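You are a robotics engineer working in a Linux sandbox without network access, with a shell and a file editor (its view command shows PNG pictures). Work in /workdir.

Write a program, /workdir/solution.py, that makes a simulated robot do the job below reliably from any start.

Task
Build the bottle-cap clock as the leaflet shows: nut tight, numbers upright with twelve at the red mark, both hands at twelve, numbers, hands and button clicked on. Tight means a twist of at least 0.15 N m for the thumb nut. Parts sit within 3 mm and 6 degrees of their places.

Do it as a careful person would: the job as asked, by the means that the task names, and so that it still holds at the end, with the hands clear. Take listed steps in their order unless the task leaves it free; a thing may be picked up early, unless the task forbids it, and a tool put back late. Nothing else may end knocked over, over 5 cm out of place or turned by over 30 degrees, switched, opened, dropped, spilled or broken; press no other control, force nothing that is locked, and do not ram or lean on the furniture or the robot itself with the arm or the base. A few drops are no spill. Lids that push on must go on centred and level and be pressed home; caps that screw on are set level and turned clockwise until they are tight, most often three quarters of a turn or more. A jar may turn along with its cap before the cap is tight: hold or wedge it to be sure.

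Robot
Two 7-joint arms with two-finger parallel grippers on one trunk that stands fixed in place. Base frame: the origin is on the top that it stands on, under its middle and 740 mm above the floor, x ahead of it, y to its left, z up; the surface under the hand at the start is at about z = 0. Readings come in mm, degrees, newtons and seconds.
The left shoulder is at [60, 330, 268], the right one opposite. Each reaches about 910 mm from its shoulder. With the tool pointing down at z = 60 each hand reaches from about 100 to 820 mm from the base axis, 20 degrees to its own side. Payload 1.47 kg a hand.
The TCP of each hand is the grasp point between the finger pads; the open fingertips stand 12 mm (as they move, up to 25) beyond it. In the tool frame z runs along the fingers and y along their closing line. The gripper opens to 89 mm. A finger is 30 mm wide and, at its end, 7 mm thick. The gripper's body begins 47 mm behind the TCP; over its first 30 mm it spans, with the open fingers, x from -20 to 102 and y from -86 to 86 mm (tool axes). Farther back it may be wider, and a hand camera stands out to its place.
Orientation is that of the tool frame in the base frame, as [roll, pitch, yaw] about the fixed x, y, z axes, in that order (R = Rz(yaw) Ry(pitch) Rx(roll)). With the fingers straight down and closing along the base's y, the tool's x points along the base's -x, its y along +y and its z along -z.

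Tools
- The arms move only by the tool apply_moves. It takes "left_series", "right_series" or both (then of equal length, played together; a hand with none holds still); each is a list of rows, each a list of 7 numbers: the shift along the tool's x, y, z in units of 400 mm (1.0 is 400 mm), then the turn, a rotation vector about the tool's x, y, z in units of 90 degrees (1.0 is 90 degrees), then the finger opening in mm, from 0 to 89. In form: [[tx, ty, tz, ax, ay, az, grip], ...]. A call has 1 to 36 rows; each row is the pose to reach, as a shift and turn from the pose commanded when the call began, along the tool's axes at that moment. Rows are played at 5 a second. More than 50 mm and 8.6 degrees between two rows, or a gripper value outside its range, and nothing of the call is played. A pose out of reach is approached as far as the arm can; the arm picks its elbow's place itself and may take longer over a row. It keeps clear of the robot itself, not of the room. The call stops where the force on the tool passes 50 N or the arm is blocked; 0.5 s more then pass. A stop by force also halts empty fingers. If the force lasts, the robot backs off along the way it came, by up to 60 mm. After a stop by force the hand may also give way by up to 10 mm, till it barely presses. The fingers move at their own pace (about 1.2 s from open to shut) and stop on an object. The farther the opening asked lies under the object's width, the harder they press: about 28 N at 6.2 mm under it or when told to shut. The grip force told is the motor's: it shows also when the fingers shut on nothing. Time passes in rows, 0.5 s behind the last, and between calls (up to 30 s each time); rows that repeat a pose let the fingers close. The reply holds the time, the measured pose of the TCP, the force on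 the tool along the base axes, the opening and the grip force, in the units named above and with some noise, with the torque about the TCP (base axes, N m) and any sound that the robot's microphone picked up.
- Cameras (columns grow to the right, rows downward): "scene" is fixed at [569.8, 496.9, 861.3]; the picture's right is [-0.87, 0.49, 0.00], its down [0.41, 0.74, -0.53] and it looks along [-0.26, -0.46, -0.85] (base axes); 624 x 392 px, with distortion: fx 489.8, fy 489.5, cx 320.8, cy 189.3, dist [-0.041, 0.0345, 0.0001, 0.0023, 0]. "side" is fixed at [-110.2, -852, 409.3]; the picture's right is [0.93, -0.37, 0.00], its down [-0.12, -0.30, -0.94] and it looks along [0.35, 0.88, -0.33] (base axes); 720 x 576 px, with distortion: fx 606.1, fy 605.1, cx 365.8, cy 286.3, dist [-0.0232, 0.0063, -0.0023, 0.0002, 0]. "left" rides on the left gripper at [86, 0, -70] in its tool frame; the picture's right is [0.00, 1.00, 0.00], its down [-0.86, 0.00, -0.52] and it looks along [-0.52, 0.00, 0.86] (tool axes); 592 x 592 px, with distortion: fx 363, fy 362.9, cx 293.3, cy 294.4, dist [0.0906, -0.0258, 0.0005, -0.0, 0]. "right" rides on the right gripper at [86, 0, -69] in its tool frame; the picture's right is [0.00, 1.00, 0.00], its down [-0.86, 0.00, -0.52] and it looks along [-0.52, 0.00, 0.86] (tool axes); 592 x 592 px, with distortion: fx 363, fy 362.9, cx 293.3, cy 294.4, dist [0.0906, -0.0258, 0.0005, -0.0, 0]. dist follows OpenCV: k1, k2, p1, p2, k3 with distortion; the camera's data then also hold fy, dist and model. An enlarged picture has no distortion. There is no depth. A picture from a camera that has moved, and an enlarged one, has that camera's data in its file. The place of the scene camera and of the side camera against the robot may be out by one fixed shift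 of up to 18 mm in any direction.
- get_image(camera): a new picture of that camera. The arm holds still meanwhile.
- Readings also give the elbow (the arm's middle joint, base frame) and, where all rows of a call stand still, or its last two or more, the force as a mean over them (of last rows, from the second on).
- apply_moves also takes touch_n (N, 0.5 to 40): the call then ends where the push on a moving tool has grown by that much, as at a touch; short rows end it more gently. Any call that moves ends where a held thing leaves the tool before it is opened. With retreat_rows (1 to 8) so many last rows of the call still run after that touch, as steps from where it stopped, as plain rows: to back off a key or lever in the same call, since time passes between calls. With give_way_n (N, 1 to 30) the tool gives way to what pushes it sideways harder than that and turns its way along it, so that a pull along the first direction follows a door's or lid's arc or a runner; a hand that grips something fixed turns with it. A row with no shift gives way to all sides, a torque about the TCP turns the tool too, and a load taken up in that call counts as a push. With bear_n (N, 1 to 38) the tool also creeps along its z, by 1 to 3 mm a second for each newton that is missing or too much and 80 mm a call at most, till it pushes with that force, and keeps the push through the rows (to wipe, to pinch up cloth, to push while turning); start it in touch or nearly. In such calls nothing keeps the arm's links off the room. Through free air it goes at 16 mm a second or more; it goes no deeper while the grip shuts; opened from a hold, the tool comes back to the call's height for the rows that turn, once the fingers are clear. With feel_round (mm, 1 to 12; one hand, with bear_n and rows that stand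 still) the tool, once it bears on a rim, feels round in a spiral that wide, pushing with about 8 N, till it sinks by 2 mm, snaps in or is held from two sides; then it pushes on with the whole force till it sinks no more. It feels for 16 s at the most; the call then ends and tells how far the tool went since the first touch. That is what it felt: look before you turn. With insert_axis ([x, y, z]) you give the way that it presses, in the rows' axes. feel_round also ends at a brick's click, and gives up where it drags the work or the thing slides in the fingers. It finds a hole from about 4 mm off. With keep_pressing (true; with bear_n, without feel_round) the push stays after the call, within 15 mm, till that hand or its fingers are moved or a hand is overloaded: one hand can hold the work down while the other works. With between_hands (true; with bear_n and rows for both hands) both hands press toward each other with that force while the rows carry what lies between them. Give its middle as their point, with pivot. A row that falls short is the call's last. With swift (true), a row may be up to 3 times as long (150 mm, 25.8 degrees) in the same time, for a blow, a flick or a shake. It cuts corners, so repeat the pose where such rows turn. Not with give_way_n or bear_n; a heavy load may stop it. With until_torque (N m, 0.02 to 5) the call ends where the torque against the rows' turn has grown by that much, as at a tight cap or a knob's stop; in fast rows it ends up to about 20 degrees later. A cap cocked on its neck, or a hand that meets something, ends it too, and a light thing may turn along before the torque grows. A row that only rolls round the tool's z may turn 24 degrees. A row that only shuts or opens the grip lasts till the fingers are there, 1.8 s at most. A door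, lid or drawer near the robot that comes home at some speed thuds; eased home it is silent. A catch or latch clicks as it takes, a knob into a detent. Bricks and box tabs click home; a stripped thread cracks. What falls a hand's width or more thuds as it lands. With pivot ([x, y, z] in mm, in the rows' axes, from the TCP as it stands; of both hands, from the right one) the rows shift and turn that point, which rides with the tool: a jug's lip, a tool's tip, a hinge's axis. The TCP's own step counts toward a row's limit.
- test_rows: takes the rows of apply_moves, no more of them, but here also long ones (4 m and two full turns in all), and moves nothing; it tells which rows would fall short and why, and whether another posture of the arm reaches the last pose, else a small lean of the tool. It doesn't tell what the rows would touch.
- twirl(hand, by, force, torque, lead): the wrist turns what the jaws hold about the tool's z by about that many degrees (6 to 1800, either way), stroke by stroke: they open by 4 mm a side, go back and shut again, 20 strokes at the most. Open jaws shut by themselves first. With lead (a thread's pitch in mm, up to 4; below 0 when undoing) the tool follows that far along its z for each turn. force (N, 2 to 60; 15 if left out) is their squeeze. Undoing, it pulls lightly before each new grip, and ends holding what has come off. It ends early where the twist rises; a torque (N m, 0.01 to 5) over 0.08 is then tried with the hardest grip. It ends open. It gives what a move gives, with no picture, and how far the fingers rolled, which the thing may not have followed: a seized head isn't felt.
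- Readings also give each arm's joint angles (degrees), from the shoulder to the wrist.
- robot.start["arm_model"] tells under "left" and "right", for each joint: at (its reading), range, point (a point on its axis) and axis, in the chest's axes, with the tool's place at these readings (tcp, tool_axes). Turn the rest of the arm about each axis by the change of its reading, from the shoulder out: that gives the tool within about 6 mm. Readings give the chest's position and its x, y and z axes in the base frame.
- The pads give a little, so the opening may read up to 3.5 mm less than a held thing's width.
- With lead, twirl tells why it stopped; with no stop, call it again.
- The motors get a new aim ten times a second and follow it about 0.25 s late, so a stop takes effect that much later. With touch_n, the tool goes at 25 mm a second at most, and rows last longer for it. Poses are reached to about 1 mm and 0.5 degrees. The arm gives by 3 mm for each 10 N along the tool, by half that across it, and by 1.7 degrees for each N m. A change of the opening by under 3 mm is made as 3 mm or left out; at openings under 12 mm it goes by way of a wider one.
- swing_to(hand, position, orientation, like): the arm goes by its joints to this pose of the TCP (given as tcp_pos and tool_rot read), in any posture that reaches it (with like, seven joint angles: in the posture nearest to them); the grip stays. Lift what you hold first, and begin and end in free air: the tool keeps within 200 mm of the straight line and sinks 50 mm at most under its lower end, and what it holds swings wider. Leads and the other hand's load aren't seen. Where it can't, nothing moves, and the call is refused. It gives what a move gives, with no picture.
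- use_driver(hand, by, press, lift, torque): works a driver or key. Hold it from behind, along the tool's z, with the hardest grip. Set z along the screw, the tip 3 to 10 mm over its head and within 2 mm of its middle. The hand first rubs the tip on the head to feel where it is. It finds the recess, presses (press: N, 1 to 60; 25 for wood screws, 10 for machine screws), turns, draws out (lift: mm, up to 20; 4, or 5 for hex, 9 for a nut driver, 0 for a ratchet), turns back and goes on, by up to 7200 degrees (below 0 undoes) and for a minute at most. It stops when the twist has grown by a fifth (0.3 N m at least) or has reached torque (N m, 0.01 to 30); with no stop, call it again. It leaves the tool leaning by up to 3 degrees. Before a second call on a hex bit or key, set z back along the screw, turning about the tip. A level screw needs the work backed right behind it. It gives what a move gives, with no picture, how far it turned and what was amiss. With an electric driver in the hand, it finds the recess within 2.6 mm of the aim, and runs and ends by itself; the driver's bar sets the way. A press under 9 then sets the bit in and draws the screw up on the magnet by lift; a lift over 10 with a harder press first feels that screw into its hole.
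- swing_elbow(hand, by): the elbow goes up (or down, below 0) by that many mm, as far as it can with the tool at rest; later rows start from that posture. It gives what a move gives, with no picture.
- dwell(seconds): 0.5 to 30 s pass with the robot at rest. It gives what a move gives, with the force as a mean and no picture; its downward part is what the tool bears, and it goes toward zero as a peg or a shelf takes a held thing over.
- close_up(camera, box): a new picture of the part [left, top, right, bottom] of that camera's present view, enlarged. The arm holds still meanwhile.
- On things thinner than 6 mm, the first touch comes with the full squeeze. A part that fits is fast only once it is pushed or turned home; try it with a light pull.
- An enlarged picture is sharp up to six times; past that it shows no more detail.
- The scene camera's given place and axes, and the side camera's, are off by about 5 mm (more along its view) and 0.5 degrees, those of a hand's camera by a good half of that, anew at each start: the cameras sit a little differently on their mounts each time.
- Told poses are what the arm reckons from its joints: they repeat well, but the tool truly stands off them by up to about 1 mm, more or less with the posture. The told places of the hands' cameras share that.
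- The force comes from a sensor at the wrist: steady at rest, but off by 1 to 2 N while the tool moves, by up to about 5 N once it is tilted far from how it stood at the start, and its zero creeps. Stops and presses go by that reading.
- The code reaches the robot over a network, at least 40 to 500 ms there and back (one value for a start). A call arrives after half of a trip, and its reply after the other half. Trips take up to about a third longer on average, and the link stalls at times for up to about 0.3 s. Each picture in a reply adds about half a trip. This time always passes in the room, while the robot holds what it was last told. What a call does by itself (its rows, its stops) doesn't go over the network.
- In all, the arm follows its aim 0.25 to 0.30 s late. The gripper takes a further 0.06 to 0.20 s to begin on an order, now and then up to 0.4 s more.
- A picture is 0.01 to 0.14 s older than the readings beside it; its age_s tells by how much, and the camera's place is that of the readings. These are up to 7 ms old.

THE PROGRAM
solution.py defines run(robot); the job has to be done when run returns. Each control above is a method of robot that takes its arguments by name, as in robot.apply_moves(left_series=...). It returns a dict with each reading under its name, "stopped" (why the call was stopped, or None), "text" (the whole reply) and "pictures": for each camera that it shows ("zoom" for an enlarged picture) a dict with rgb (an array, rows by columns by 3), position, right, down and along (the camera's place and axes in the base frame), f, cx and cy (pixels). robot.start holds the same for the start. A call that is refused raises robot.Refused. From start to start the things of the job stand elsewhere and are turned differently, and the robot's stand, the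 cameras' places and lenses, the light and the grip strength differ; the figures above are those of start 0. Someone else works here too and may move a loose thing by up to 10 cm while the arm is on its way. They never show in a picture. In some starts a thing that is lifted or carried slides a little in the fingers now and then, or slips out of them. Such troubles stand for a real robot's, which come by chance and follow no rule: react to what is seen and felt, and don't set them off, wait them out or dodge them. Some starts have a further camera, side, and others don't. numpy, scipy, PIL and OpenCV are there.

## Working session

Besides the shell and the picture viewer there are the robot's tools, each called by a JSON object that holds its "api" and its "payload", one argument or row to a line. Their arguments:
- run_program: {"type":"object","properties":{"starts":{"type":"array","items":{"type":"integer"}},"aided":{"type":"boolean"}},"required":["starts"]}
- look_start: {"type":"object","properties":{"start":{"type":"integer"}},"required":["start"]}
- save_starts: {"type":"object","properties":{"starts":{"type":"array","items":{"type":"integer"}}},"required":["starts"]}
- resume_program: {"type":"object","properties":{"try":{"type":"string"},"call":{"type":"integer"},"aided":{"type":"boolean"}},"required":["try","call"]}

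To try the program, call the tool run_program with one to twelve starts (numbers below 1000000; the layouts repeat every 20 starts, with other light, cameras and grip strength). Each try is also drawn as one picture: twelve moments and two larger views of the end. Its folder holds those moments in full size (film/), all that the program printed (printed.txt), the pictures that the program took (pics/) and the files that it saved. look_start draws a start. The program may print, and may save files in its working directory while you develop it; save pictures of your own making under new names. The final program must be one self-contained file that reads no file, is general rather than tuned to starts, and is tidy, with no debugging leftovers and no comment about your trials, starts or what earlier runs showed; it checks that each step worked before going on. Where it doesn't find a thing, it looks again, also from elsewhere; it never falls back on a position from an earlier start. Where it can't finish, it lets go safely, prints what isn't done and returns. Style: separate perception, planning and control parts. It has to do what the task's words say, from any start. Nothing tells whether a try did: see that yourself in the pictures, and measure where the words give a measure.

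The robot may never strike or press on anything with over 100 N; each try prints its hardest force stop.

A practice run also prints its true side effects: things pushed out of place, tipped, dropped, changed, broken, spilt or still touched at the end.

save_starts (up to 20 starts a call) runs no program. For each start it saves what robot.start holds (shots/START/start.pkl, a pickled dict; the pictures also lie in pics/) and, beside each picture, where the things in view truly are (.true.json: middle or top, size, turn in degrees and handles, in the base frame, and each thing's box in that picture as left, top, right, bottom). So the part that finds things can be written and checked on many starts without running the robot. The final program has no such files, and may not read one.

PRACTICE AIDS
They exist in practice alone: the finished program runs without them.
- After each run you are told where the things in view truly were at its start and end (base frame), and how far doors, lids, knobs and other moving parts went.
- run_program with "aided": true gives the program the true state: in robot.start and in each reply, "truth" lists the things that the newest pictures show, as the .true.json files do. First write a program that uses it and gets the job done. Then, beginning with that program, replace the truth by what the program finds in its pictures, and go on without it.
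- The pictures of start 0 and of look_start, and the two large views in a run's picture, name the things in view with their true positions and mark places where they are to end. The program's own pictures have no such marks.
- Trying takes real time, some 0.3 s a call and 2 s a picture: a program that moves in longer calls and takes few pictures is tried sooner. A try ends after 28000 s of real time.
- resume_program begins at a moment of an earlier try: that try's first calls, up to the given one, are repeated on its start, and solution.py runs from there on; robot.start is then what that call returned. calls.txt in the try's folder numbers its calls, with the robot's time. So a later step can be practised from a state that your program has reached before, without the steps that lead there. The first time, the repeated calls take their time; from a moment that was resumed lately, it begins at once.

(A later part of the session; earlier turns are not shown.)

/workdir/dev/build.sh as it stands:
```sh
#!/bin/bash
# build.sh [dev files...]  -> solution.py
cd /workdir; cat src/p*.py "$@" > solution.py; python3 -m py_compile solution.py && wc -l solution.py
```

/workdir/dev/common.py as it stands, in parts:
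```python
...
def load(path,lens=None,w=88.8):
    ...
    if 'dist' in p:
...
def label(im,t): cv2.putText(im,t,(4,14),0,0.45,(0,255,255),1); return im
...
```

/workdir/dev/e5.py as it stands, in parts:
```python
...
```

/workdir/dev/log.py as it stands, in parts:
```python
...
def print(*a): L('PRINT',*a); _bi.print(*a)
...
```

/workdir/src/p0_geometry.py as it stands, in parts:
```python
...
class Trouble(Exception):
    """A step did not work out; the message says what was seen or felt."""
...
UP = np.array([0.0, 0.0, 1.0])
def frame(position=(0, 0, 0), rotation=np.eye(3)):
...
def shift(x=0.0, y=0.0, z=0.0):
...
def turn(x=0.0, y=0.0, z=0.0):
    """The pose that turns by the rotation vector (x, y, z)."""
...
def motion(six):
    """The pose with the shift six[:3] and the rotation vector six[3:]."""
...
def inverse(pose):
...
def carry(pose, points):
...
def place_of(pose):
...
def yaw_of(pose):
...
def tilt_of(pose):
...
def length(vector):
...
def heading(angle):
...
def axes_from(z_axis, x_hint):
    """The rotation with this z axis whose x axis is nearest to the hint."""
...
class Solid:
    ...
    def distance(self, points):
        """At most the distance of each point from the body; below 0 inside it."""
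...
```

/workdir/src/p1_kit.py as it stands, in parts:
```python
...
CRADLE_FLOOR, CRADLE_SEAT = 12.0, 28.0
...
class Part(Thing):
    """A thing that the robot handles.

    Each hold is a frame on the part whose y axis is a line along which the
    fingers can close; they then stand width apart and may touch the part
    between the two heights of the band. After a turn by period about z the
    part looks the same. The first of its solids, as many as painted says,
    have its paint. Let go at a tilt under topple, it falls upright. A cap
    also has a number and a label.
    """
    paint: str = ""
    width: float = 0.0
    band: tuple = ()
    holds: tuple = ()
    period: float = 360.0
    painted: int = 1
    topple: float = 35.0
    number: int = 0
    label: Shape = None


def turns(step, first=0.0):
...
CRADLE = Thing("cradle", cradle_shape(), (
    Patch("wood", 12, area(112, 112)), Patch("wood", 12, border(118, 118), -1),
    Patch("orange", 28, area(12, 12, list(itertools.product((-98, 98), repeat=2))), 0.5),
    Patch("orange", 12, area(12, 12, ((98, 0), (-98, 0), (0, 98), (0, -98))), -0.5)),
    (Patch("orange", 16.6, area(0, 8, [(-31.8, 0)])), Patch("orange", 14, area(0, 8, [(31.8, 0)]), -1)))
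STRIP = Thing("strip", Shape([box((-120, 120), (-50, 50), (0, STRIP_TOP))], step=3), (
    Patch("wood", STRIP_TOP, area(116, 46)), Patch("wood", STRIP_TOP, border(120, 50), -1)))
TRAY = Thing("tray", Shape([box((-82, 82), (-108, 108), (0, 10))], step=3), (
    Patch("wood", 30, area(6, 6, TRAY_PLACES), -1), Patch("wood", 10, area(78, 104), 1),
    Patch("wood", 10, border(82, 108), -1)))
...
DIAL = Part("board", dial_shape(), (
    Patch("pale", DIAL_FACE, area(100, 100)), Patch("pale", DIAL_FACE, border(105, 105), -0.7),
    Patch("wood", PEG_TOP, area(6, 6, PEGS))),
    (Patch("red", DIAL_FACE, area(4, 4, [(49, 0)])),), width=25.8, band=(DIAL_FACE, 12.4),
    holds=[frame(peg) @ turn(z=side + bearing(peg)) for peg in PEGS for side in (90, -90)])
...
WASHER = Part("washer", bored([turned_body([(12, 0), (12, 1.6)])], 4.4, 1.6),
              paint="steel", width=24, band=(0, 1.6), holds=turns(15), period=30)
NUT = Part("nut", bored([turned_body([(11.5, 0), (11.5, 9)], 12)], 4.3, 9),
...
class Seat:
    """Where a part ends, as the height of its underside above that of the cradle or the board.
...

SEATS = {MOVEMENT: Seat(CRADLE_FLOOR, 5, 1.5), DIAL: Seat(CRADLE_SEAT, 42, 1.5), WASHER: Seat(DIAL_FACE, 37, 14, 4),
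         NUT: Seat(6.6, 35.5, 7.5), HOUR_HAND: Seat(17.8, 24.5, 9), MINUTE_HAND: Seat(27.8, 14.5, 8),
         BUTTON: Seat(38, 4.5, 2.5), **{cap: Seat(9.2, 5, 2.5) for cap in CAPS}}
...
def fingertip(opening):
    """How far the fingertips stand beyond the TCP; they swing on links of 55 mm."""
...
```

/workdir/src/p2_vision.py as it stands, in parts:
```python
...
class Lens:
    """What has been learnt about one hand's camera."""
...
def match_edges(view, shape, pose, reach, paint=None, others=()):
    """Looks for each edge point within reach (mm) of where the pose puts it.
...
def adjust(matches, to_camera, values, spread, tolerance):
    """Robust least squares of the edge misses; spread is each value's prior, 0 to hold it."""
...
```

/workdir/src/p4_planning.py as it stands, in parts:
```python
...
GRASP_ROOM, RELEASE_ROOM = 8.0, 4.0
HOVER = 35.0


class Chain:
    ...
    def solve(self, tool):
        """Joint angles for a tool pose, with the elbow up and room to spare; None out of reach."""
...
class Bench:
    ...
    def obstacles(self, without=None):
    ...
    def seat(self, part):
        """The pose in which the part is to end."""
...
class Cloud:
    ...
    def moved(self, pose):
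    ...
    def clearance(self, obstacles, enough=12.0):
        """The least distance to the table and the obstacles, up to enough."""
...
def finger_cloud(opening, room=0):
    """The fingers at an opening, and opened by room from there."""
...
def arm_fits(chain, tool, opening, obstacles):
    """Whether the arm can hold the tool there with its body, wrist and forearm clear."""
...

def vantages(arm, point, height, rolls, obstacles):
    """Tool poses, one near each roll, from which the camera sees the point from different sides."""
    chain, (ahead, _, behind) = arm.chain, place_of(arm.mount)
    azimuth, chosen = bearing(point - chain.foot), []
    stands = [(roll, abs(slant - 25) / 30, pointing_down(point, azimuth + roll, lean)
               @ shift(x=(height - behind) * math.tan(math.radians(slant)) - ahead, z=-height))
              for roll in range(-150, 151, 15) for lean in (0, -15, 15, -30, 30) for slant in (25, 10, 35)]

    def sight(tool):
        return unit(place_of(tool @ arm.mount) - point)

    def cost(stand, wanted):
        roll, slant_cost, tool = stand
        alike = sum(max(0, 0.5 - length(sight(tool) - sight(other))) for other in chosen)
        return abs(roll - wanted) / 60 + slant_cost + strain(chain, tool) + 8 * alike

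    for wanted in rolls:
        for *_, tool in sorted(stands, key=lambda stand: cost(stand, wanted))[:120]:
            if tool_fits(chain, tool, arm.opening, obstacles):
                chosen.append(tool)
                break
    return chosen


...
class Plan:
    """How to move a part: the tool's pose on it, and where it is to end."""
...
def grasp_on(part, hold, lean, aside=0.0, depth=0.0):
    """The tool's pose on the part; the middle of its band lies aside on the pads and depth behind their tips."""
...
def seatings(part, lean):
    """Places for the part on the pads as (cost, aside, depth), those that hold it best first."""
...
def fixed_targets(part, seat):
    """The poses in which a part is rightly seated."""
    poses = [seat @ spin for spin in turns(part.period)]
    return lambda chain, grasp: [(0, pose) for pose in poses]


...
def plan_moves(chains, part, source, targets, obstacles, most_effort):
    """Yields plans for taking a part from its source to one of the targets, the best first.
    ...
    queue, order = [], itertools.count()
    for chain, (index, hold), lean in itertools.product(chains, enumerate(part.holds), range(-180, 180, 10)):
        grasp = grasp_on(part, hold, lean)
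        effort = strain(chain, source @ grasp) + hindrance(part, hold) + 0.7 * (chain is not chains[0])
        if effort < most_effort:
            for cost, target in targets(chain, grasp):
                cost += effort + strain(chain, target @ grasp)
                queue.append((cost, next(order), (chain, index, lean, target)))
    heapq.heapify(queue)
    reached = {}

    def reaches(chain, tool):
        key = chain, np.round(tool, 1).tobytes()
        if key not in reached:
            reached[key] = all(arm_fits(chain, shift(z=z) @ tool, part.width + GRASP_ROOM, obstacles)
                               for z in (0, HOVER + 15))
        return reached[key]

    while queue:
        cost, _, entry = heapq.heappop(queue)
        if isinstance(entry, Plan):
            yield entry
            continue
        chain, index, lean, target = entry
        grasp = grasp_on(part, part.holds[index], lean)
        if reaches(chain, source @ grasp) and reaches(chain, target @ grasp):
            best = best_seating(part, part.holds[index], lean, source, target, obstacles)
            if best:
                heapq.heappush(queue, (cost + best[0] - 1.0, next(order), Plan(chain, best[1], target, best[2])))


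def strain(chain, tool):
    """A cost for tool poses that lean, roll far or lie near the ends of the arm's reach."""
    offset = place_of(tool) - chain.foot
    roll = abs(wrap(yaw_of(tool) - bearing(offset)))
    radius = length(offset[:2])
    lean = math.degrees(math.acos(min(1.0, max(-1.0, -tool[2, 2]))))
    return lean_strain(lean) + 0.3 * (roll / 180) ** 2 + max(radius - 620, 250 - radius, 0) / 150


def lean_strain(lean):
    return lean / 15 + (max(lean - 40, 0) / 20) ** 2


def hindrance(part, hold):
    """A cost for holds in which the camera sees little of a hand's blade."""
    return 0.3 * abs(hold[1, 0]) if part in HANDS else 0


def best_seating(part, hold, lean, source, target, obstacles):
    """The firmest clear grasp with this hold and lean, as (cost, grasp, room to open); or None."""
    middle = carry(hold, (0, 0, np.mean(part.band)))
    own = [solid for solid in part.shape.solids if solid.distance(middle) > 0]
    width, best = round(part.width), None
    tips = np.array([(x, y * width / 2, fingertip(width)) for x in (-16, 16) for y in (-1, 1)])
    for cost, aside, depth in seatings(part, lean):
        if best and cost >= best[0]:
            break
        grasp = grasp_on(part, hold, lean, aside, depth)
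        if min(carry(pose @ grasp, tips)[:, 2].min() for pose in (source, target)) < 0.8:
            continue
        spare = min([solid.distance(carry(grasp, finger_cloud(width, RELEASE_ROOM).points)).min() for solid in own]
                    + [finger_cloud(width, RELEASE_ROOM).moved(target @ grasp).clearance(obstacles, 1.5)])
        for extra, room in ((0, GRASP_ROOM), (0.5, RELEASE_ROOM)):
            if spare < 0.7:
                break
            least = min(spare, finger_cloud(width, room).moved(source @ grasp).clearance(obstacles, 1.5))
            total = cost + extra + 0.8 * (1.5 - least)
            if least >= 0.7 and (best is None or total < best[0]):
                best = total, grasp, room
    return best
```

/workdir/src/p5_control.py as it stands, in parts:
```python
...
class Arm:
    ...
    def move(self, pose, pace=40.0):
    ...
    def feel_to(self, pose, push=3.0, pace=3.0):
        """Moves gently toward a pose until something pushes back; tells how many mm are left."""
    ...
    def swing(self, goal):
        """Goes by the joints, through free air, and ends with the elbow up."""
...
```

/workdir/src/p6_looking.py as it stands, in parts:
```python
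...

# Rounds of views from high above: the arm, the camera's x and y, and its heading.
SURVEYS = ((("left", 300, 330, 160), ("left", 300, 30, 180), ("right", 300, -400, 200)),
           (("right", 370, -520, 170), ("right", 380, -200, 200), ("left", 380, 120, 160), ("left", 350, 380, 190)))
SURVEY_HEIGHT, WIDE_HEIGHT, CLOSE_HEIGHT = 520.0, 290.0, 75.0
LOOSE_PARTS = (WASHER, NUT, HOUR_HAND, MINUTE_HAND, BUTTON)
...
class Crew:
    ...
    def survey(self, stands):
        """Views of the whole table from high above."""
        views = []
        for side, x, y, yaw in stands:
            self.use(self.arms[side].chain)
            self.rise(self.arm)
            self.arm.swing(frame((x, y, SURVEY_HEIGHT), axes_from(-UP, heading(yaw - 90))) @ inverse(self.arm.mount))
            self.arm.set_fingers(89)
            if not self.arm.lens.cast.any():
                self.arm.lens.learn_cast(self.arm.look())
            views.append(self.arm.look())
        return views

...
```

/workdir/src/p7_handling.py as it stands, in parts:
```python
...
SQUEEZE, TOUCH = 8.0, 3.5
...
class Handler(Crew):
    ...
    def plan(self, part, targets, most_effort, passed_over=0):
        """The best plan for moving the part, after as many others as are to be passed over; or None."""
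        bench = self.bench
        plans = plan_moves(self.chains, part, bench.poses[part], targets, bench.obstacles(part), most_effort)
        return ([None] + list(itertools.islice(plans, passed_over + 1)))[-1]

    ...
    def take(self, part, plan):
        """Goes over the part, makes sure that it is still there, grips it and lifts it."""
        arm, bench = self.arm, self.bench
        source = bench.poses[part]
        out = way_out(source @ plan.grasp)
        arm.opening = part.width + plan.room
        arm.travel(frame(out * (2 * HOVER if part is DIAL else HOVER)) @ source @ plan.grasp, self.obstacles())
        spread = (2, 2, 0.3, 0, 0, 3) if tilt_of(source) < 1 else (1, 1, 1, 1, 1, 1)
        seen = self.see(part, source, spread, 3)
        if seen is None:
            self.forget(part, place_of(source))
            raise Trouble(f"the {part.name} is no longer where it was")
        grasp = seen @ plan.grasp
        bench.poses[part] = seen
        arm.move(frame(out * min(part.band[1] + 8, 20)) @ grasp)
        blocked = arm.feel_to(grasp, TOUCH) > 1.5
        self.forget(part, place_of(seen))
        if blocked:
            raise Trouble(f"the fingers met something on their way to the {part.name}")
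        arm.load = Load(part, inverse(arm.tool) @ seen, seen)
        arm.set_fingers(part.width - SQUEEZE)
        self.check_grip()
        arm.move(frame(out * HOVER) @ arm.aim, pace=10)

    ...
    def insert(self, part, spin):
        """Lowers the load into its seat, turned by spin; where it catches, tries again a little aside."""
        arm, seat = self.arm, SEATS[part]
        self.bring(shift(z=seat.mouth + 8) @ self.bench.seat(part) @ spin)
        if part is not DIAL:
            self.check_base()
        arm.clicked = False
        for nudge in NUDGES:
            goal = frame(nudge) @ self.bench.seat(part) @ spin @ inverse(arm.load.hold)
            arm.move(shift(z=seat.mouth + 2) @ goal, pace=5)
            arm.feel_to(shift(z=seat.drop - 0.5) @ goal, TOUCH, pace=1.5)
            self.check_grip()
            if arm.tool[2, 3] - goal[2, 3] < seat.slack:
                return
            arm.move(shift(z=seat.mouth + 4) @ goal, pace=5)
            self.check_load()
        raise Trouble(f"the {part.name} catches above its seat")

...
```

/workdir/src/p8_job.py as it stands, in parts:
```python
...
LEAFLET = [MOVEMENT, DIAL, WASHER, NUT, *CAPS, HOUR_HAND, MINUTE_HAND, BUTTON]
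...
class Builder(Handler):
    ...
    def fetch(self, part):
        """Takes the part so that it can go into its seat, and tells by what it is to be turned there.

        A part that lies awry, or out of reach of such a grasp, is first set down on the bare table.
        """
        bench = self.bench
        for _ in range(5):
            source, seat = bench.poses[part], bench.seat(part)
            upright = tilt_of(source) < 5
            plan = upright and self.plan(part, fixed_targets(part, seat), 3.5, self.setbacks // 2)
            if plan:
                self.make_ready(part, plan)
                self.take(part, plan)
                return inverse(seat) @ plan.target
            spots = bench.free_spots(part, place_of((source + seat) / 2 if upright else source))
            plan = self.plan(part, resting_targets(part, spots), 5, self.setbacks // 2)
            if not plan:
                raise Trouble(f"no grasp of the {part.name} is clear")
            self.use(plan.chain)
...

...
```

```bash
cd /workdir && cat > tmp/a.py <<'EOF'
exec(open('/workdir/dev/common.py').read())
st=pickle.load(open('/workdir/shots/5/start.pkl','rb'))
class R: start=st
for k in ('sl','sm','sr'):
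    p=pickle.load(open(f'/workdir/runs/004_start5/x_{k}.pkl','rb')); print(k,np.round(p['position']),np.round(p['along'],2),p['tcp'],yaw_of(frame(p['tcp'],p['R'])))
A={s:Arm(R,s) for s in('left','right')}
print(A['left'].chain.limits.tolist())
for stands in SURVEYS:
  for side,x,y,yaw in stands:
    a=A[side]; out=[]
    for yw in range(0,360,20):
        g=frame((x,y,520),axes_from(-UP,heading(yw-90)))@inverse(a.mount); q=a.chain.solve(g)
        if q is not None: out.append(yw)
    g=frame((x,y,520),axes_from(-UP,heading(yaw-90)))@inverse(a.mount)
    print(side,x,y,yaw,place_of(g),a.chain.solve(g),out)
EOF
python3 tmp/a.py; grep -n "sl\b\|'sl'\|survey" dev/e5.py dev/e3.py | head
```

```text
sl [298. 381. 521.] [ 0.  0. -1.] [334.  367.9 416.4] 160.2
sm [298.  31. 520.] [ 0.01  0.   -1.  ] [336.4  30.2 416. ] -179.9
sr [ 297. -400.  521.] [ 0.01 -0.   -1.  ] [ 333.4 -388.1  416.2] -159.9
[[-175.0, 175.0], [-116.0, 118.0], [-175.0, 175.0], [-3.0, 181.0], [-175.0, 175.0], [-95.0, 178.0], [-175.0, 175.0]]
left 300 330 160 [334.9  316.67 415.3 ] None [0, 20, 40, 60, 80, 100, 120, 140, 220, 240, 260, 280, 300, 320, 340]
left 300 30 180 [337.36  29.41 415.3 ] [  35.06    9.78    0.     75.05   20.1   119.96 -138.72] [0, 20, 40, 60, 80, 100, 160, 180, 200, 220, 240, 260, 280, 300, 320, 340]
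right 300 -400 200 [ 335.43 -387.79  415.04] [ -0.78 -11.76   0.    98.59 -12.48 122.05 155.41] [0, 20, 40, 60, 80, 100, 120, 140, 200, 220, 240, 260, 280, 300, 320, 340]
right 370 -520 170 [ 406.79 -527.14  415.04] [-24.05  15.34   0.    66.22  -9.21 128.49 162.24] [0, 20, 40, 60, 80, 100, 120, 180, 200, 220, 240, 260, 280, 300, 320, 340]
right 380 -200 200 [ 415.43 -187.79  415.04] None [0, 20, 40, 60, 80, 100, 120, 140, 160, 180, 240, 260, 280, 300, 320, 340]
left 380 120 160 [414.9  106.67 415.3 ] None [0, 20, 40, 60, 80, 100, 120, 180, 200, 220, 240, 260, 280, 300, 320, 340]
left 350 380 190 [386.89 385.91 415.3 ] None [0, 20, 40, 60, 80, 100, 120, 140, 160, 220, 240, 260, 280, 300, 320, 340]
```

```bash
cd /workdir && python3 - <<'EOF'
p='/workdir/src/p6_looking.py'; s=open(p).read()
s=s.replace('''# Rounds of views from high above: the arm, the camera's x and y, and its heading.
SURVEYS = ((("left", 300, 330, 160), ("left", 300, 30, 180), ("right", 300, -400, 200)),
           (("right", 370, -520, 170), ("right", 380, -200, 200), ("left", 380, 120, 160), ("left", 350, 380, 190)))
''','''# Rounds of views from high above: the arm, and its camera's x and y.
SURVEYS = ((("left", 300, 370), ("left", 300, 30), ("right", 300, -400)),
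           (("right", 370, -520), ("right", 380, -200), ("left", 380, 120), ("left", 350, 420)))
''')
s=s.replace('''        for side, x, y, yaw in stands:''','''        for side, x, y in stands:''')
s=s.replace('''self.arm.swing(frame((x, y, SURVEY_HEIGHT), axes_from(-UP, heading(yaw - 90))) @ inverse(self.arm.mount))''','''self.arm.swing(overhead_pose(self.arm, (x, y, SURVEY_HEIGHT)))''')
open(p,'w').write(s)
p='/workdir/src/p4_planning.py'; s=open(p).read()
s=s.replace('''def vantages(arm,''','''def overhead_pose(arm, eye):
    """The tool pose at which the camera looks straight down from the eye, with the fingers on its far side."""
    for spin in sorted(range(-180, 180, 10), key=abs):
        tool = frame(eye, axes_from(-UP, heading(90 + spin))) @ inverse(arm.mount)
        if arm.chain.solve(tool) is not None:
            return tool
    raise Trouble(f"the {arm.side} camera cannot look down from {eye}")


def vantages(arm,''')
open(p,'w').write(s)
EOF
dev/build.sh dev/log.py
```

```text
2328 solution.py
```

{"api": "run_program", "payload": {
  "starts": [5]
}}

```text
start 5: the program ran to its end; ended at 681 s after 226 calls; force stops 0; side effects: none; picture: runs/018_start5/film.png
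truly, at the start (base frame, mm): clock movement middle [160.0, 28.0, 29.0], turned 6.0 degrees; clock face board middle [370.0, 182.0, 42.0], turned -103.0 degrees; steel washer middle [408.0, -218.0, 21.0], turned -86.0 degrees; number cap middle [205.0, -221.0, 26.0], turned -85.0 degrees; number cap middle [199.0, -273.0, 26.0], turned -122.0 degrees; number cap middle [193.0, -325.0, 26.0], turned -92.0 degrees; number cap middle [186.0, -376.0, 26.0], turned -67.0 degrees; number cap middle [257.0, -228.0, 26.0], turned -107.0 degrees; number cap middle [251.0, -279.0, 26.0], turned -79.0 degrees; number cap middle [244.0, -331.0, 26.0], turned -129.0 degrees; number cap middle [238.0, -383.0, 26.0], turned -89.0 degrees; number cap middle [309.0, -234.0, 26.0], turned -112.0 degrees; number cap middle [302.0, -286.0, 26.0], turned -73.0 degrees; number cap middle [296.0, -337.0, 26.0], turned -103.0 degrees; number cap middle [289.0, -389.0, 26.0], turned -62.0 degrees; thumb nut middle [477.0, -280.0, 15.0], turned 73.0 degrees
truly, at the end (base frame, mm): clock movement middle [358.0, -49.0, 41.0], turned -90.0 degrees; clock face board middle [345.0, -50.0, 35.0], turned -90.0 degrees; steel washer middle [390.0, -481.0, 1.0], turned -131.0 degrees; number cap middle [205.0, -221.0, 26.0], turned -85.0 degrees; number cap middle [199.0, -273.0, 26.0], turned -122.0 degrees; number cap middle [193.0, -325.0, 26.0], turned -92.0 degrees; number cap middle [186.0, -376.0, 26.0], turned -67.0 degrees; number cap middle [257.0, -228.0, 26.0], turned -107.0 degrees; number cap middle [251.0, -279.0, 26.0], turned -79.0 degrees; number cap middle [244.0, -331.0, 26.0], turned -129.0 degrees; number cap middle [238.0, -383.0, 26.0], turned -89.0 degrees; number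 cap middle [309.0, -234.0, 26.0], turned -112.0 degrees; number cap middle [302.0, -286.0, 26.0], turned -73.0 degrees; number cap middle [296.0, -337.0, 26.0], turned -103.0 degrees; number cap middle [289.0, -389.0, 26.0], turned -62.0 degrees; thumb nut middle [477.0, -280.0, 15.0], turned 73.0 degrees
Setback: no grasp of the washer is clear.
Setback: no grasp of the washer is clear.
Setback: no grasp of the washer is clear.
Setback: no grasp of the washer is clear.
Setback: no grasp of the washer is clear.
Setback: no grasp of the washer is clear.
Giving up: a step failed 6 times.
Not fitted: washer, nut, cap 12, cap 3, cap 6, cap 9, cap 1, cap 4, cap 7, cap 10, cap 2, cap 5, cap 8, cap 11, hour hand, minute hand, button.
```

```bash
cd /workdir && cat > dev/show.sh <<'EOF'
#!/bin/bash
# show.sh run [from-step [to-step]] : log without motion lines (unless they have extras)
f=$(ls -d /workdir/runs/$1*)/log.txt
awk -v a=${2:-0} -v b=${3:-99} '/^STEP/{s=$2} s>=a&&s<=b' $f | grep -v '^    view' | grep -vP '^    [lr] #.*\]$' | cut -c1-${W:-230}
EOF
chmod +x dev/show.sh; dev/show.sh 018 | head -120
```

```text
STEP 0 get_bearings after call 0 real 0
  large cradle [345.16, -53.94, 0.0, 0.31, 0.0]
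  large board [369.2, 178.5, 35.0, -13.37, 0.0]
  large tray [246.34, -302.84, 0.0, -8.07, 0.0]
  large strip [434.87, -305.05, 0.0, -86.39, 0.0]
STEP 1 movement after call 18 real 20
 > search movement
 > locate movement [160.36, 24.67, 4.0]
  lens [-2.48, 2.82, 5.5, 0.05, 0.04, 0.12] [0.0, -0.04]
  agree cradle [6, 7, 8, 9, 10] [344.74, -49.31, 0.0, 0.16, 0.27] 0.83
  blobs movement [11, 12, 13] [161.1, 16.59, -0.04, 96.08, 0.25] cpu 1.86
  refine movement v [11, 12, 13] [161.05, 16.58, -0.1, 96.07, 0.0] d [-0.01, 0.05, -0.07, 0.0, 0.0, -0.02] shown 0.73
  plan movement R grasp [161.0, 16.6, 28.0, 96.1, 0.0] to [344.6, -49.4, 40.1, 0.2, 0.3] part [344.69, -49.33, 12.0, 0.16, 0.27] room 8.0 hold [0.0, -0.0, 28.11] cpu 0.19
 > take movement
  refine movement v [14] [160.83, 16.62, -0.04, 96.04, 0.0] d [0.07, 0.21, 0.06, 0.0, 0.0, -0.03] shown 0.7
 > insert movement
 > check_load
  refine movement v [15] [343.13, -47.6, 24.19, -0.16, 0.37] d [-1.19, 1.3, -0.47, -0.11, 0.47, -0.4] shown 0.68
  agree cradle [16] [344.51, -49.04, -0.07, 0.2, 0.24] 0.92
    r #58 127.1 [345.7, -49.7, 41.1, 0.2, 0.5] w 56.1 F [-0.3, -0.3, 0.4] stopped in row 5 (right hand): TOUCH
 > confirm movement
  refine movement v [17] [345.52, -49.16, 12.2, -0.17, 0.62] d [0.53, -0.31, -0.09, 0.12, -0.49, -0.11] shown 0.67
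  offset movement [1.07, 0.27, 0.4, -0.37]
STEP 2 board after call 61 real 68
 > search board
  large board [369.2, 178.5, 35.0, -13.37, 0.0]
  agree dial [18, 19] [369.38, 182.73, 35.95, -13.32, 0.2] 0.81
  plan board R grasp [429.0, 126.5, 67.8, 46.7, 0.0] to [416.2, -89.9, 60.1, 60.2, 0.2] part [345.14, -49.21, 27.93, 0.2, 0.24] room 8.0 hold [-0.0, -82.0, 31.81] cpu 0.37
 > measure_shaft
  agree cradle [22] [345.29, -49.67, -0.64, 0.23, 0.3] 0.8
  agree shaft [20, 21] [345.89, -49.6, 11.21, -0.17, 0.62] 0.78
 > take board
  agree dial [23] [369.08, 181.96, 33.82, -13.38, 0.0] 0.87
  refine board v [23] [369.08, 181.96, 33.82, -13.38, 0.0] d [-0.12, -0.81, -2.13, 0.0, 0.0, -0.06] shown 0.87
 > insert board
 > check_load
  agree dial [24] [344.94, -51.28, 75.08, 0.93, 3.04] 0.8
  refine board v [24] [344.94, -51.28, 75.08, 0.93, 3.04] d [-0.72, -1.56, -1.91, -2.73, -0.07, 0.81] shown 0.8
    r #86 182.0 [417.5, -91.3, 63.1, 59.3, 2.8] w 25.1 F [0.0, -0.1, -2.0] stopped in row 29 (right hand): TOUCH
 > check_load
  agree dial [25] [344.87, -50.5, 71.39, 0.52, 1.21] 0.83
  refine board v [25] [344.87, -50.5, 71.39, 0.52, 1.21] d [-0.58, -0.37, -1.59, -1.16, 0.21, 0.27] shown 0.83
    r #90 193.9 [417.8, -91.7, 62.6, 59.3, 3.8] w 25.1 F [0.0, -0.3, -1.1] stopped in row 30 (right hand): TOUCH
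 > check_load
  agree dial [26] [345.58, -50.56, 72.84, 0.73, 1.36] 0.84
  refine board v [26] [345.58, -50.56, 72.84, 0.73, 1.36] d [0.1, -0.72, -0.46, -1.18, 0.03, 0.19] shown 0.84
    r #94 205.6 [417.6, -91.3, 63.4, 58.8, 4.7] w 25.1 F [-0.2, -0.4, -1.9] stopped in row 29 (right hand): TOUCH
 > check_load
  agree dial [27] [346.3, -49.33, 72.05, 0.33, 1.08] 0.83
  refine board v [27] [346.3, -49.33, 72.05, 0.33, 1.08] d [-0.19, 0.18, -0.85, 0.34, -0.9, 0.07] shown 0.83
    r #98 217.5 [417.6, -91.1, 63.3, 58.7, 4.4] w 25.1 F [0.2, -0.2, -2.1] stopped in row 30 (right hand): TOUCH
 > check_load
  agree dial [28] [345.47, -48.84, 71.9, 0.33, 0.68] 0.83
  refine board v [28] [345.47, -48.84, 71.9, 0.33, 0.68] d [0.09, 0.07, -0.67, -0.04, -0.48, 0.05] shown 0.83
 > confirm board
  agree dial [29] [344.41, -49.93, 27.59, 0.44, 0.12] 0.89
  refine board v [29] [344.41, -49.93, 27.59, 0.44, 0.12] d [0.06, -0.31, 0.35, 0.11, 0.02, 0.08] shown 0.89
  offset board [1.08, 0.24, 0.19, 0.21]
STEP 3 take_stock after call 105 real 136
  lens [-2.83, 2.64, 5.44, -0.05, 0.15, -0.08] [0.0, -0.04]
  agree dial [30, 31, 32, 33, 34] [344.91, -50.06, 28.0, 0.66, 0.16] 0.87
  tray [244.31, -307.13, 0.0, -6.72, 0.0] {12: [250.0, -279.0, 23.0, 13.0], 3: [307.0, -234.0, 23.0, -22.0], 6: [295.0, -337.0, 23.0, -12.0], 9: [256.0, -228.0, 23.0, -17.0], 1: [238.0, -382.0, 23.0, 3.0], 4: [186.0, -376.0, 23.0,
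 > locate washer [409.78, -332.22, 12.0]
  blobs washer [37, 38, 39] None cpu 0.31
 > locate washer [401.43, -216.8, 12.0]
  blobs washer [40, 41, 42] [407.8, -218.13, 20.04, 166.48, 0.26] cpu 0.57
  refine washer v [40, 41, 42] [407.79, -218.13, 20.03, 166.56, 0.0] d [0.01, -0.0, -0.0, 0.0, 0.0, 0.08] shown 0.9
 > locate nut [475.42, -279.56, 12.0]
  blobs nut [43, 44, 45] [475.93, -279.31, 18.94, 12.58, 179.75] cpu 0.65
  refine nut v [43, 44, 45] [475.92, -279.32, 9.93, 12.72, 0.0] d [-0.01, 0.03, -0.02, 0.0, 0.0, 0.14] shown 0.95
 > locate hour hand [409.94, -333.06, 12.0]
  blobs hour hand [46, 47, 48] [409.22, -317.78, 9.8, -85.77, 2.21] cpu 0.94
  refine hour hand v [46, 47, 48] [409.19, -317.75, 9.2, -85.6, 0.0] d [-0.04, -0.03, -0.6, 0.0, 0.0, 0.17] shown 0.78
 > locate minute hand [562.81, -318.19, 4.0]
  blobs minute hand [49, 50, 51] [564.04, -337.11, -0.87, 96.15, 0.44] cpu 0.93
  refine minute hand v [49, 50, 51] [564.07, -337.1, -0.9, 96.19, 0.0] d [0.01, -0.04, -0.03, 0.0, 0.0, 0.03] shown 0.88
 > locate button [533.38, -469.69, 4.0]
  blobs button [52, 53, 54] [532.28, -469.12, -1.04, 166.49, 0.84] cpu 0.39
  refine button v [52, 53, 54] [532.25, -469.01, -1.04, 165.7, 0.0] d [0.05, -0.1, 0.0, 0.0, 0.0, -0.79] shown 0.99
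STEP 4 washer after call 180 real 225
  plan washer NONE cpu 229.74
  plan washer R grasp [407.8, -218.1, 43.5, 16.6, 0.0] to [390.0, -480.0, 26.5, -24.4, 0.0] part [390.0, -480.0, 3.0, 125.58, 0.0] room 8.0 hold [-0.0, -0.0, 23.47] cpu 2.54
 > take washer
  refine washer v [55] [407.66, -218.38, 20.24, 166.62, 0.0] d [0.08, 0.28, 0.21, 0.0, 0.0, 0.06] shown 0.93
 > check_load
  refine washer v [56] [390.34, -479.28, 23.13, 125.42, 0.09] d [0.54, -1.15, -0.01, -0.06, -0.14, -0.01] shown 0.93
 > set_down
 > locate washer [390.0, -480.0, 3.8]
  blobs washer [57, 58, 59] [389.07, -480.39, 0.21, 7.51, 0.45] cpu 0.44
  refine washer v [57, 58, 59] [389.07, -480.39, 0.22, 7.77, 0.0] d [0.01, -0.0, 0.01, 0.0, 0.0, 0.26] shown 0.83
  plan washer NONE cpu 7.3
  plan washer NONE cpu 58.63
PRINT Setback: no grasp of the washer is clear.
 > let_go
  plan washer NONE cpu 7.2
  plan washer NONE cpu 56.59
PRINT Setback: no grasp of the washer is clear.
 > let_go
  plan washer NONE cpu 7.3
  plan washer NONE cpu 57.52
PRINT Setback: no grasp of the washer is clear.
 > let_go
  plan washer NONE cpu 6.92
  plan washer NONE cpu 59.11
PRINT Setback: no grasp of the washer is clear.
 > let_go
  plan washer NONE cpu 8.07
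  plan washer NONE cpu 63.19
PRINT Setback: no grasp of the washer is clear.
 > let_go
  plan washer NONE cpu 7.43
  plan washer NONE cpu 61.81
PRINT Setback: no grasp of the washer is clear.
PRINT Giving up: a step failed 6 times.
 > let_go
PRINT Not fitted: washer, nut, cap 12, cap 3, cap 6, cap 9, cap 1, cap 4, cap 7, cap 10, cap 2, cap 5, cap 8, cap 11, hour hand, minute hand, button.
real 949.56 calls 226 views 59
```

```bash
cd /workdir && cat >> dev/common.py <<'EOF'
def V(run,n,lens=None):
    path=glob.glob(f'/workdir/runs/{run}*')[0]+f'/v{n:03d}.pkl'; p=pickle.load(open(path,'rb'))
    v=load(path,lens or Lens(p['offset'],p['cast']),p['w']); v.n=n; return v
def P6(p): return None if p is None else np.r_[place_of(p),yaw_of(p),tilt_of(p)]
def state(run,i):
    import builtins; builtins.__KIT__=globals(); kit={t.name:t for t in (CRADLE,STRIP,TRAY,*LEAFLET)}
    class U(pickle.Unpickler):
        def persistent_load(s,k): return kit.get(k)
    b=Builder.__new__(Builder); b.__dict__.update(U(open(glob.glob(f'/workdir/runs/{run}*')[0]+f'/state{i:02d}.pkl','rb')).load()['b']); return b
EOF
cat > tmp/a.py <<'EOF'
exec(open('/workdir/dev/common.py').read())
def freefit(v,shape,pose,extra=True):
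    f0=v.focal; c0=v.centre.copy()
    for r in (2,1,.6,.5,.4):
        e=match_edges(v,shape,pose,r)
        def misses(t,e=e):
            P=carry(inverse(v.pose)@pose@motion(t[:6]),e.points); px=P[:,:2]/P[:,2:]*v.focal*(1+t[6]/100)+v.centre
            return np.sum((px-e.targets)*e.normals,1)/e.scale
        e.misses=misses
        t=adjust([e],lambda t,v:t,np.zeros(7),np.array([9,9,30,3,3,3,5*extra]),max(r/2,1/e.scale))
        pose=pose@motion(t[:6]); v.focal*=1+t[6]/100
    res=misses(t); ok=(np.abs(res)<.4)&(e.weights>.3)
    return P6(pose),round((v.focal/f0-1)*100,2),round(res[ok].std(),3),round(length(place_of(v.pose)-place_of(pose)))
for ns,shape,g in (((6,7,8,9,10,16,22),CRADLE.shape,shift(344.7,-49.3,0)),((18,19,23),DIAL.shape,shift(369.3,182.3,35)@turn(z=-13.3)),((29,30,31,32,33,34),DIAL.shape,shift(344.7,-50,28)@turn(z=.5))):
    for n in ns: print(n,*freefit(V('018',n,Lens(motion([-2.48, 2.82, 5.5, 0.05, 0.04, 0.12]))),shape,g,False),'|',*freefit(V('018',n,Lens(motion([-2.48, 2.82, 5.5, 0.05, 0.04, 0.12]))),shape,g))
EOF
python3 tmp/a.py; python3 dev/multi.py 3 500 runs/018_start5/o0{23,24,26,15,20,56}.jpg
```

```text
6 [344.75 -49.18   0.12   0.26   0.44] 0.0 0.192 322 | [346.86 -47.07   5.18   0.29   0.4 ] -2.1 0.17 317
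7 [344.61 -49.39   0.     0.07   0.26] 0.0 0.162 199 | [344.97 -50.92   2.9    0.01   0.39] -1.85 0.177 195
8 [344.83 -48.89   0.13   0.26   0.41] 0.0 0.19 197 | [345.46 -48.93   1.27   0.2    0.34] -0.72 0.205 196
9 [344.67 -49.16  -0.04   0.15   0.3 ] 0.0 0.191 195 | [344.67 -48.66   0.79   0.16   0.31] -0.54 0.186 194
10 [344.72 -49.47   0.35   0.12   0.25] 0.0 0.196 196 | [344.64 -49.45   0.5    0.12   0.24] -0.1 0.198 196
16 [344.54 -49.04  -0.02   0.21   0.27] 0.0 0.161 144 | [346.08 -49.04   2.94   0.14   0.13] -2.44 0.133 141
22 [345.35 -49.65  -0.73   0.26   0.31] 0.0 0.172 195 | [345.66 -49.65  -0.06   0.24   0.33] -0.39 0.172 195
18 [369.19 182.69  35.63 -13.31   0.15] 0.0 0.126 310 | [368.94 182.7   35.2  -13.31   0.17] 0.18 0.125 310
19 [369.46 182.8   36.01 -13.32   0.15] 0.0 0.122 309 | [369.36 182.98  36.36 -13.32   0.14] -0.15 0.122 308
23 [369.03 181.97  33.67 -13.36   0.1 ] 0.0 0.135 205 | [369.11 182.06  33.88 -13.36   0.1 ] -0.15 0.134 205
29 [344.41 -49.92  27.59   0.44   0.11] 0.0 0.155 210 | [344.8  -49.35  29.07   0.41   0.19] -0.97 0.144 208
30 [345.   -49.84  27.65   0.43   0.17] 0.0 0.129 316 | [345.14 -49.7   27.98   0.43   0.17] -0.13 0.128 316
31 [345.07 -50.31  27.67   0.41   0.24] 0.0 0.119 189 | [345.12 -50.54  28.09   0.41   0.2 ] -0.3 0.118 188
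32 [344.87 -50.17  28.03   0.4    0.22] 0.0 0.122 188 | [344.98 -50.17  28.22   0.4    0.21] -0.14 0.122 188
33 [344.92 -49.95  27.89   0.43   0.08] 0.0 0.124 190 | [344.92 -49.84  28.09   0.43   0.1 ] -0.15 0.124 190
34 [344.91 -49.78  28.02   0.45   0.12] 0.0 0.119 189 | [344.71 -49.72  28.39   0.45   0.15] -0.26 0.119 189
```

View /workdir/tmp/s.png

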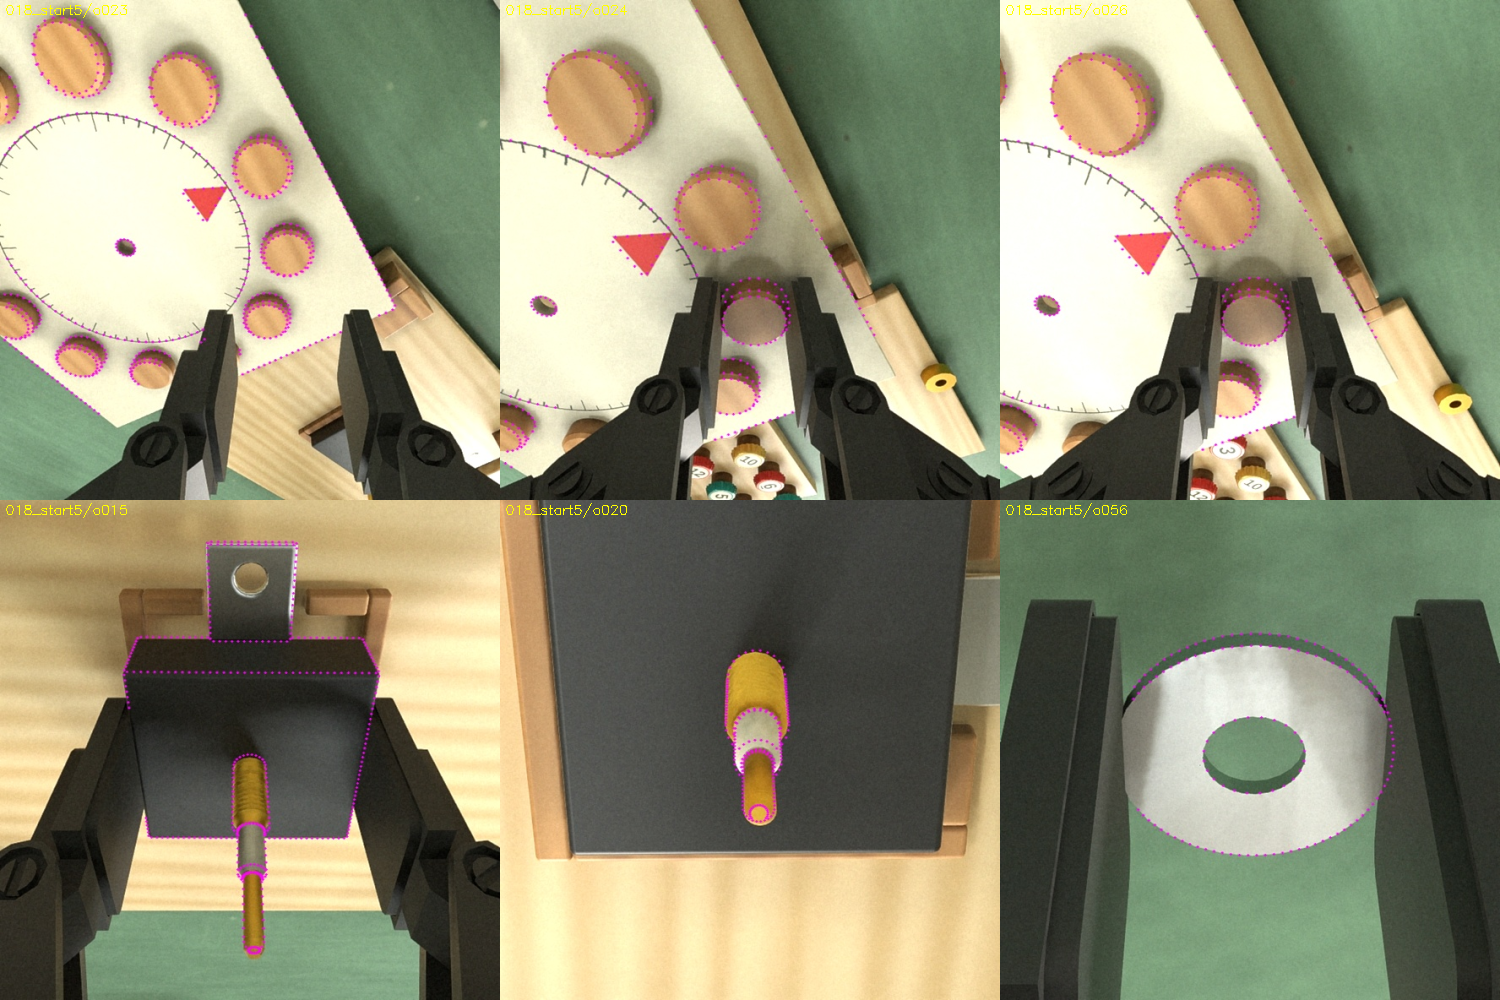

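```bash
cd /workdir && python3 - <<'EOF'
p='/workdir/src/p4_planning.py'; s=open(p).read()
a=s.index('    heapq.heapify(queue)\n'); b=s.index('def strain(')
s=s[:a]+'''    heapq.heapify(queue)
    space, checked = Space(part, obstacles), 0
    while queue:
        cost, _, entry = heapq.heappop(queue)
        if isinstance(entry, Plan):
            yield entry
        elif checked < MOST_CHECKS:
            chain, index, lean, target = entry
            grasp = grasp_on(part, part.holds[index], lean)
            if space.admits(chain, source @ grasp) and space.admits(chain, target @ grasp):
                checked += 1
                best = best_seating(part, part.holds[index], lean, source, target, space)
                if best:
                    heapq.heappush(queue, (cost + best[0] - 1.0, next(order), Plan(chain, best[1], target, best[2])))


class Space:
    """The room that the obstacles leave to a hand that holds a part; answers are kept."""

    def __init__(self, part, obstacles):
        self.width, self.obstacles, self.answers = round(part.width), obstacles, {}

    def recall(self, question, pose, decimals, work_out):
        key = question, (np.round(pose[:3] * (20, 20, 20, 1), decimals) + 0.0).tobytes()
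        if key not in self.answers:
            self.answers[key] = work_out()
        return self.answers[key]

    def admits(self, chain, tool):
        """Whether the arm fits in there and on its way up from there."""
        return self.recall(chain, tool, 0, lambda: all(
            arm_fits(chain, shift(z=z) @ tool, self.width + GRASP_ROOM, self.obstacles) for z in (0, HOVER + 15)))

    def spare(self, tool, room):
        """How far the fingers stay from everything, shut or opened by room."""
        near = self.recall(None, frame(place_of(tool) / 20), 0, lambda: [
            solid for solid in self.obstacles if solid.distance(place_of(tool)) < 130])
        return self.recall(room, tool, 1, lambda: finger_cloud(self.width, room).moved(tool).clearance(near, 1.5))


'''+s[b:]
a=s.index('def best_seating(')
s=s[:a]+'''def best_seating(part, hold, lean, source, target, space):
    """The firmest clear grasp with this hold and lean, as (cost, grasp, room to open); or None."""
    middle = carry(hold, (0, 0, np.mean(part.band)))
    own = [solid for solid in part.shape.solids if 0 < solid.distance(middle) < 60]
    width, best = round(part.width), None
    tips = np.array([(x, y * width / 2, fingertip(width)) for x in (-16, 16) for y in (-1, 1)])
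    for cost, aside, depth in seatings(part, lean):
        if best and cost >= best[0]:
            break
        grasp = grasp_on(part, hold, lean, aside, depth)
        if min(carry(pose @ grasp, tips)[:, 2].min() for pose in (source, target)) < 0.8:
            continue
        if min(space.spare(pose @ grasp, RELEASE_ROOM) for pose in (source, target)) < 0.7:
            continue
        fingers = carry(grasp, finger_cloud(width, RELEASE_ROOM).points)
        spare = min([space.spare(target @ grasp, RELEASE_ROOM)] + [solid.distance(fingers).min() for solid in own])
        for extra, room in ((0, GRASP_ROOM), (0.5, RELEASE_ROOM)):
            least = min(spare, space.spare(source @ grasp, room))
            total = cost + extra + 0.8 * (1.5 - least)
            if least >= 0.7 and (best is None or total < best[0]):
                best = total, grasp, room
    return best
'''
s=s.replace('''HOVER = 35.0
''','''HOVER = 35.0
MOST_CHECKS = 250
''')
s=s.replace('''    poses = [seat @ spin for spin in turns(part.period)]''','''    poses = [shift(z=SEATS[part].drop) @ seat @ spin for spin in turns(part.period)]''')
s=s.replace('''"""The poses in which a part is rightly seated."""''','''"""The poses in which a part is let go in its seat."""''')
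open(p,'w').write(s)

p='/workdir/src/p1_kit.py'; s=open(p).read()
s=s.replace('''Let go at a tilt under topple, it falls upright. A cap
    also has a number and a label.''','''Let go at a tilt under topple, it falls upright. A thin
    part is taken with the fingertips up to graze mm lower than is clear, or
    until they touch. A cap also has a number and a label.''')
s=s.replace('''    topple: float = 35.0
''','''    topple: float = 35.0
    graze: float = 0.0
''')
s=s.replace('''band=(0, 1.6), holds=turns(15), period=30)''','''band=(0, 1.6), holds=turns(15), period=30, graze=2.0)''')
s=s.replace("DIAL: Seat(CRADLE_SEAT, 42, 1.5)","DIAL: Seat(CRADLE_SEAT, 42, 2.4)").replace("MOVEMENT: Seat(CRADLE_FLOOR, 5, 1.5)","MOVEMENT: Seat(CRADLE_FLOOR, 5, 2.4)")
open(p,'w').write(s)

p='/workdir/src/p7_handling.py'; s=open(p).read()
s=s.replace('''        bench = self.bench
        plans = plan_moves(self.chains, part, bench.poses[part], targets, bench.obstacles(part), most_effort)''','''        source = shift(z=part.graze) @ self.bench.poses[part]
        plans = plan_moves(self.chains, part, source, targets, self.bench.obstacles(part), most_effort)''')
s=s.replace("blocked = arm.feel_to(grasp, TOUCH) > 1.5","blocked = arm.feel_to(grasp, TOUCH, pace=1.5 if part.graze else 3) > 1.5 + part.graze")
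s=s.replace('''            goal = frame(nudge) @ self.bench.seat(part) @ spin @ inverse(arm.load.hold)
            arm.move(shift(z=seat.mouth + 2) @ goal, pace=5)
            arm.feel_to(shift(z=seat.drop - 0.5) @ goal, TOUCH, pace=1.5)''','''            goal = frame(nudge) @ self.bench.seat(part) @ spin @ inverse(arm.load.hold)
            arm.move(shift(z=seat.mouth + 2) @ goal, pace=5)
            arm.feel_to(shift(z=seat.drop - 0.5) @ goal, TOUCH, pace=1.5)''')
open(p,'w').write(s)
p='/workdir/src/p8_job.py'; s=open(p).read()
s=s.replace('''                return inverse(seat) @ plan.target
''','''                return turn(z=yaw_of(inverse(seat) @ plan.target))
''')
s=s.replace("upright = tilt_of(source) < 5","upright = tilt_of(source) < 5 or part is WASHER")
open(p,'w').write(s)
EOF
cat > tmp/a.py <<'EOF'
exec(open('/workdir/dev/common.py').read())
import time
b=state('018',4); bench=b.bench
tl=lambda p: np.r_[place_of(p),yaw_of(p),180-tilt_of(p)].round(1)
for part in LEAFLET[2:]+['flat']:
    if part=='flat': part=WASHER; bench.poses[part]=shift(389,-480,.2); [bench.poses.pop(k) for k in LEAFLET[3:]]
    t=time.time(); r=b.plan(part,fixed_targets(part,bench.seat(part)),3.5); s=bench.poses[part]
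    print(part.name,*(('L' if r.chain.foot[1]>0 else 'R',tl(s@r.grasp),tl(r.target@r.grasp),r.room,place_of(inverse(r.grasp))) if r else ('NONE',)),round(time.time()-t,1))
    bench.poses[part]=bench.seat(part); bench.fitted.append(part)
EOF
python3 tmp/a.py
```

```text
washer R [ 407.8 -218.1   43.    31.6    0. ] [345.9 -49.7  60.   45.7   0.2] 8.0 [-0.   -0.   22.97] 0.3
nut R [ 475.9 -279.3   36.6   -2.3    0. ] [345.9 -49.7  61.3  45.7   0.2] 8.0 [ 0.   -0.   26.71] 0.3
cap 12 L [ 258.7 -279.7   45.1   -1.7    0. ] [435.6 -51.3  59.5 -14.3   0.2] 8.0 [-9.   -0.   22.09] 1.1
cap 3 R [ 311.7 -231.9   45.6   23.3    0. ] [ 349.3 -128.4   60.    45.7    0.2] 8.0 [-5.   -0.   22.59] 0.1
cap 6 R [ 295.3 -336.9   45.6   18.3    0. ] [262.9 -50.9  59.6  30.7   0.2] 8.0 [-0.   -0.   22.59] 0.1
cap 9 L [ 255.8 -227.8   45.1 -106.7    0. ] [343.9  32.   59.1 -89.3   0.2] 8.0 [ 0.   -0.   22.09] 0.7
cap 1 R [ 236.4 -382.8   47.1   18.3   10. ] [415.2 -90.5  61.5  15.6   9.9] 8.0 [ 5.39 -0.   23.56] 0.6
cap 4 L [ 184.7 -376.6   47.1    8.3   10. ] [ 303.5 -121.2   61.4  -14.4    9.9] 8.0 [ 5.39 -0.   23.56] 0.4
cap 7 L [ 204.1 -221.7   45.1 -101.7    0. ] [ 273.4   -9.8   59.1 -104.3    0.2] 8.0 [-0.   -0.   22.09] 0.6
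cap 10 R [ 297.1 -288.3   44.6   33.3    0. ] [380.2  20.1  58.7  15.7   0.2] 8.0 [ 5.   -0.   21.59] 0.2
cap 2 L [ 196.9 -277.9   46.6 -106.7    0. ] [ 388.  -125.3   61.   -74.3    0.2] 8.0 [-5.   -0.   23.59] 0.5
cap 5 L [ 243.6 -330.8   45.1  -96.7    0. ] [274.3 -91.8  59.3 -59.3   0.2] 8.0 [ 0.   -0.   22.09] 0.4
cap 8 R [ 293.6 -386.2   45.6   28.3    0. ] [308.   20.6  59.6   0.7   0.2] 8.0 [-5.   -0.   22.59] 0.1
cap 11 L [ 190.6 -329.5   44.6 -106.7    0. ] [ 414.2  -13.    58.8 -104.3    0.2] 8.0 [-5.   -0.   21.59] 0.4
hour hand R [ 409.2 -317.7   36.9  -85.6    0. ] [345.8 -49.7  73.5   0.7   0.2] 8.0 [ 0.   -0.   27.73] 0.3
minute hand R [ 564.1 -337.1   26.8   96.2    0. ] [345.8 -49.7  83.5   0.7   0.2] 8.0 [ 0.   -0.   27.73] 0.1
button R [ 532.3 -469.    26.7  -29.3    0. ] [345.8 -49.6  93.7  45.7   0.2] 8.0 [-0.   -0.   27.69] 0.3
washer R [ 389.  -480.    24.7  -15.     0. ] [345.9 -49.7  61.5  45.7   0.2] 8.0 [ 0.   -0.   24.47] 0.1
```

```bash
cd /workdir && grep -h "  tray" runs/018_start5/log.txt; python3 dev/multi.py 2 700 runs/018_start5/o036.jpg runs/018_start5/o047.jpg
```

```text
  tray [244.31, -307.13, 0.0, -6.72, 0.0] {12: [250.0, -279.0, 23.0, 13.0], 3: [307.0, -234.0, 23.0, -22.0], 6: [295.0, -337.0, 23.0, -12.0], 9: [256.0, -228.0, 23.0, -17.0], 1: [238.0, -382.0, 23.0, 3.0], 4: [186.0, -376.0, 23.0, 23.0], 7: [204.0, -222.0, 23.0, 3.0], 10: [301.0, -286.0, 23.0, 18.0], 2: [198.0, -273.0, 23.0, -32.0], 5: [244.0, -331.0, 23.0, -37.0], 8: [289.0, -389.0, 23.0, 28.0], 11: [192.0, -325.0, 23.0, -2.0]}
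```

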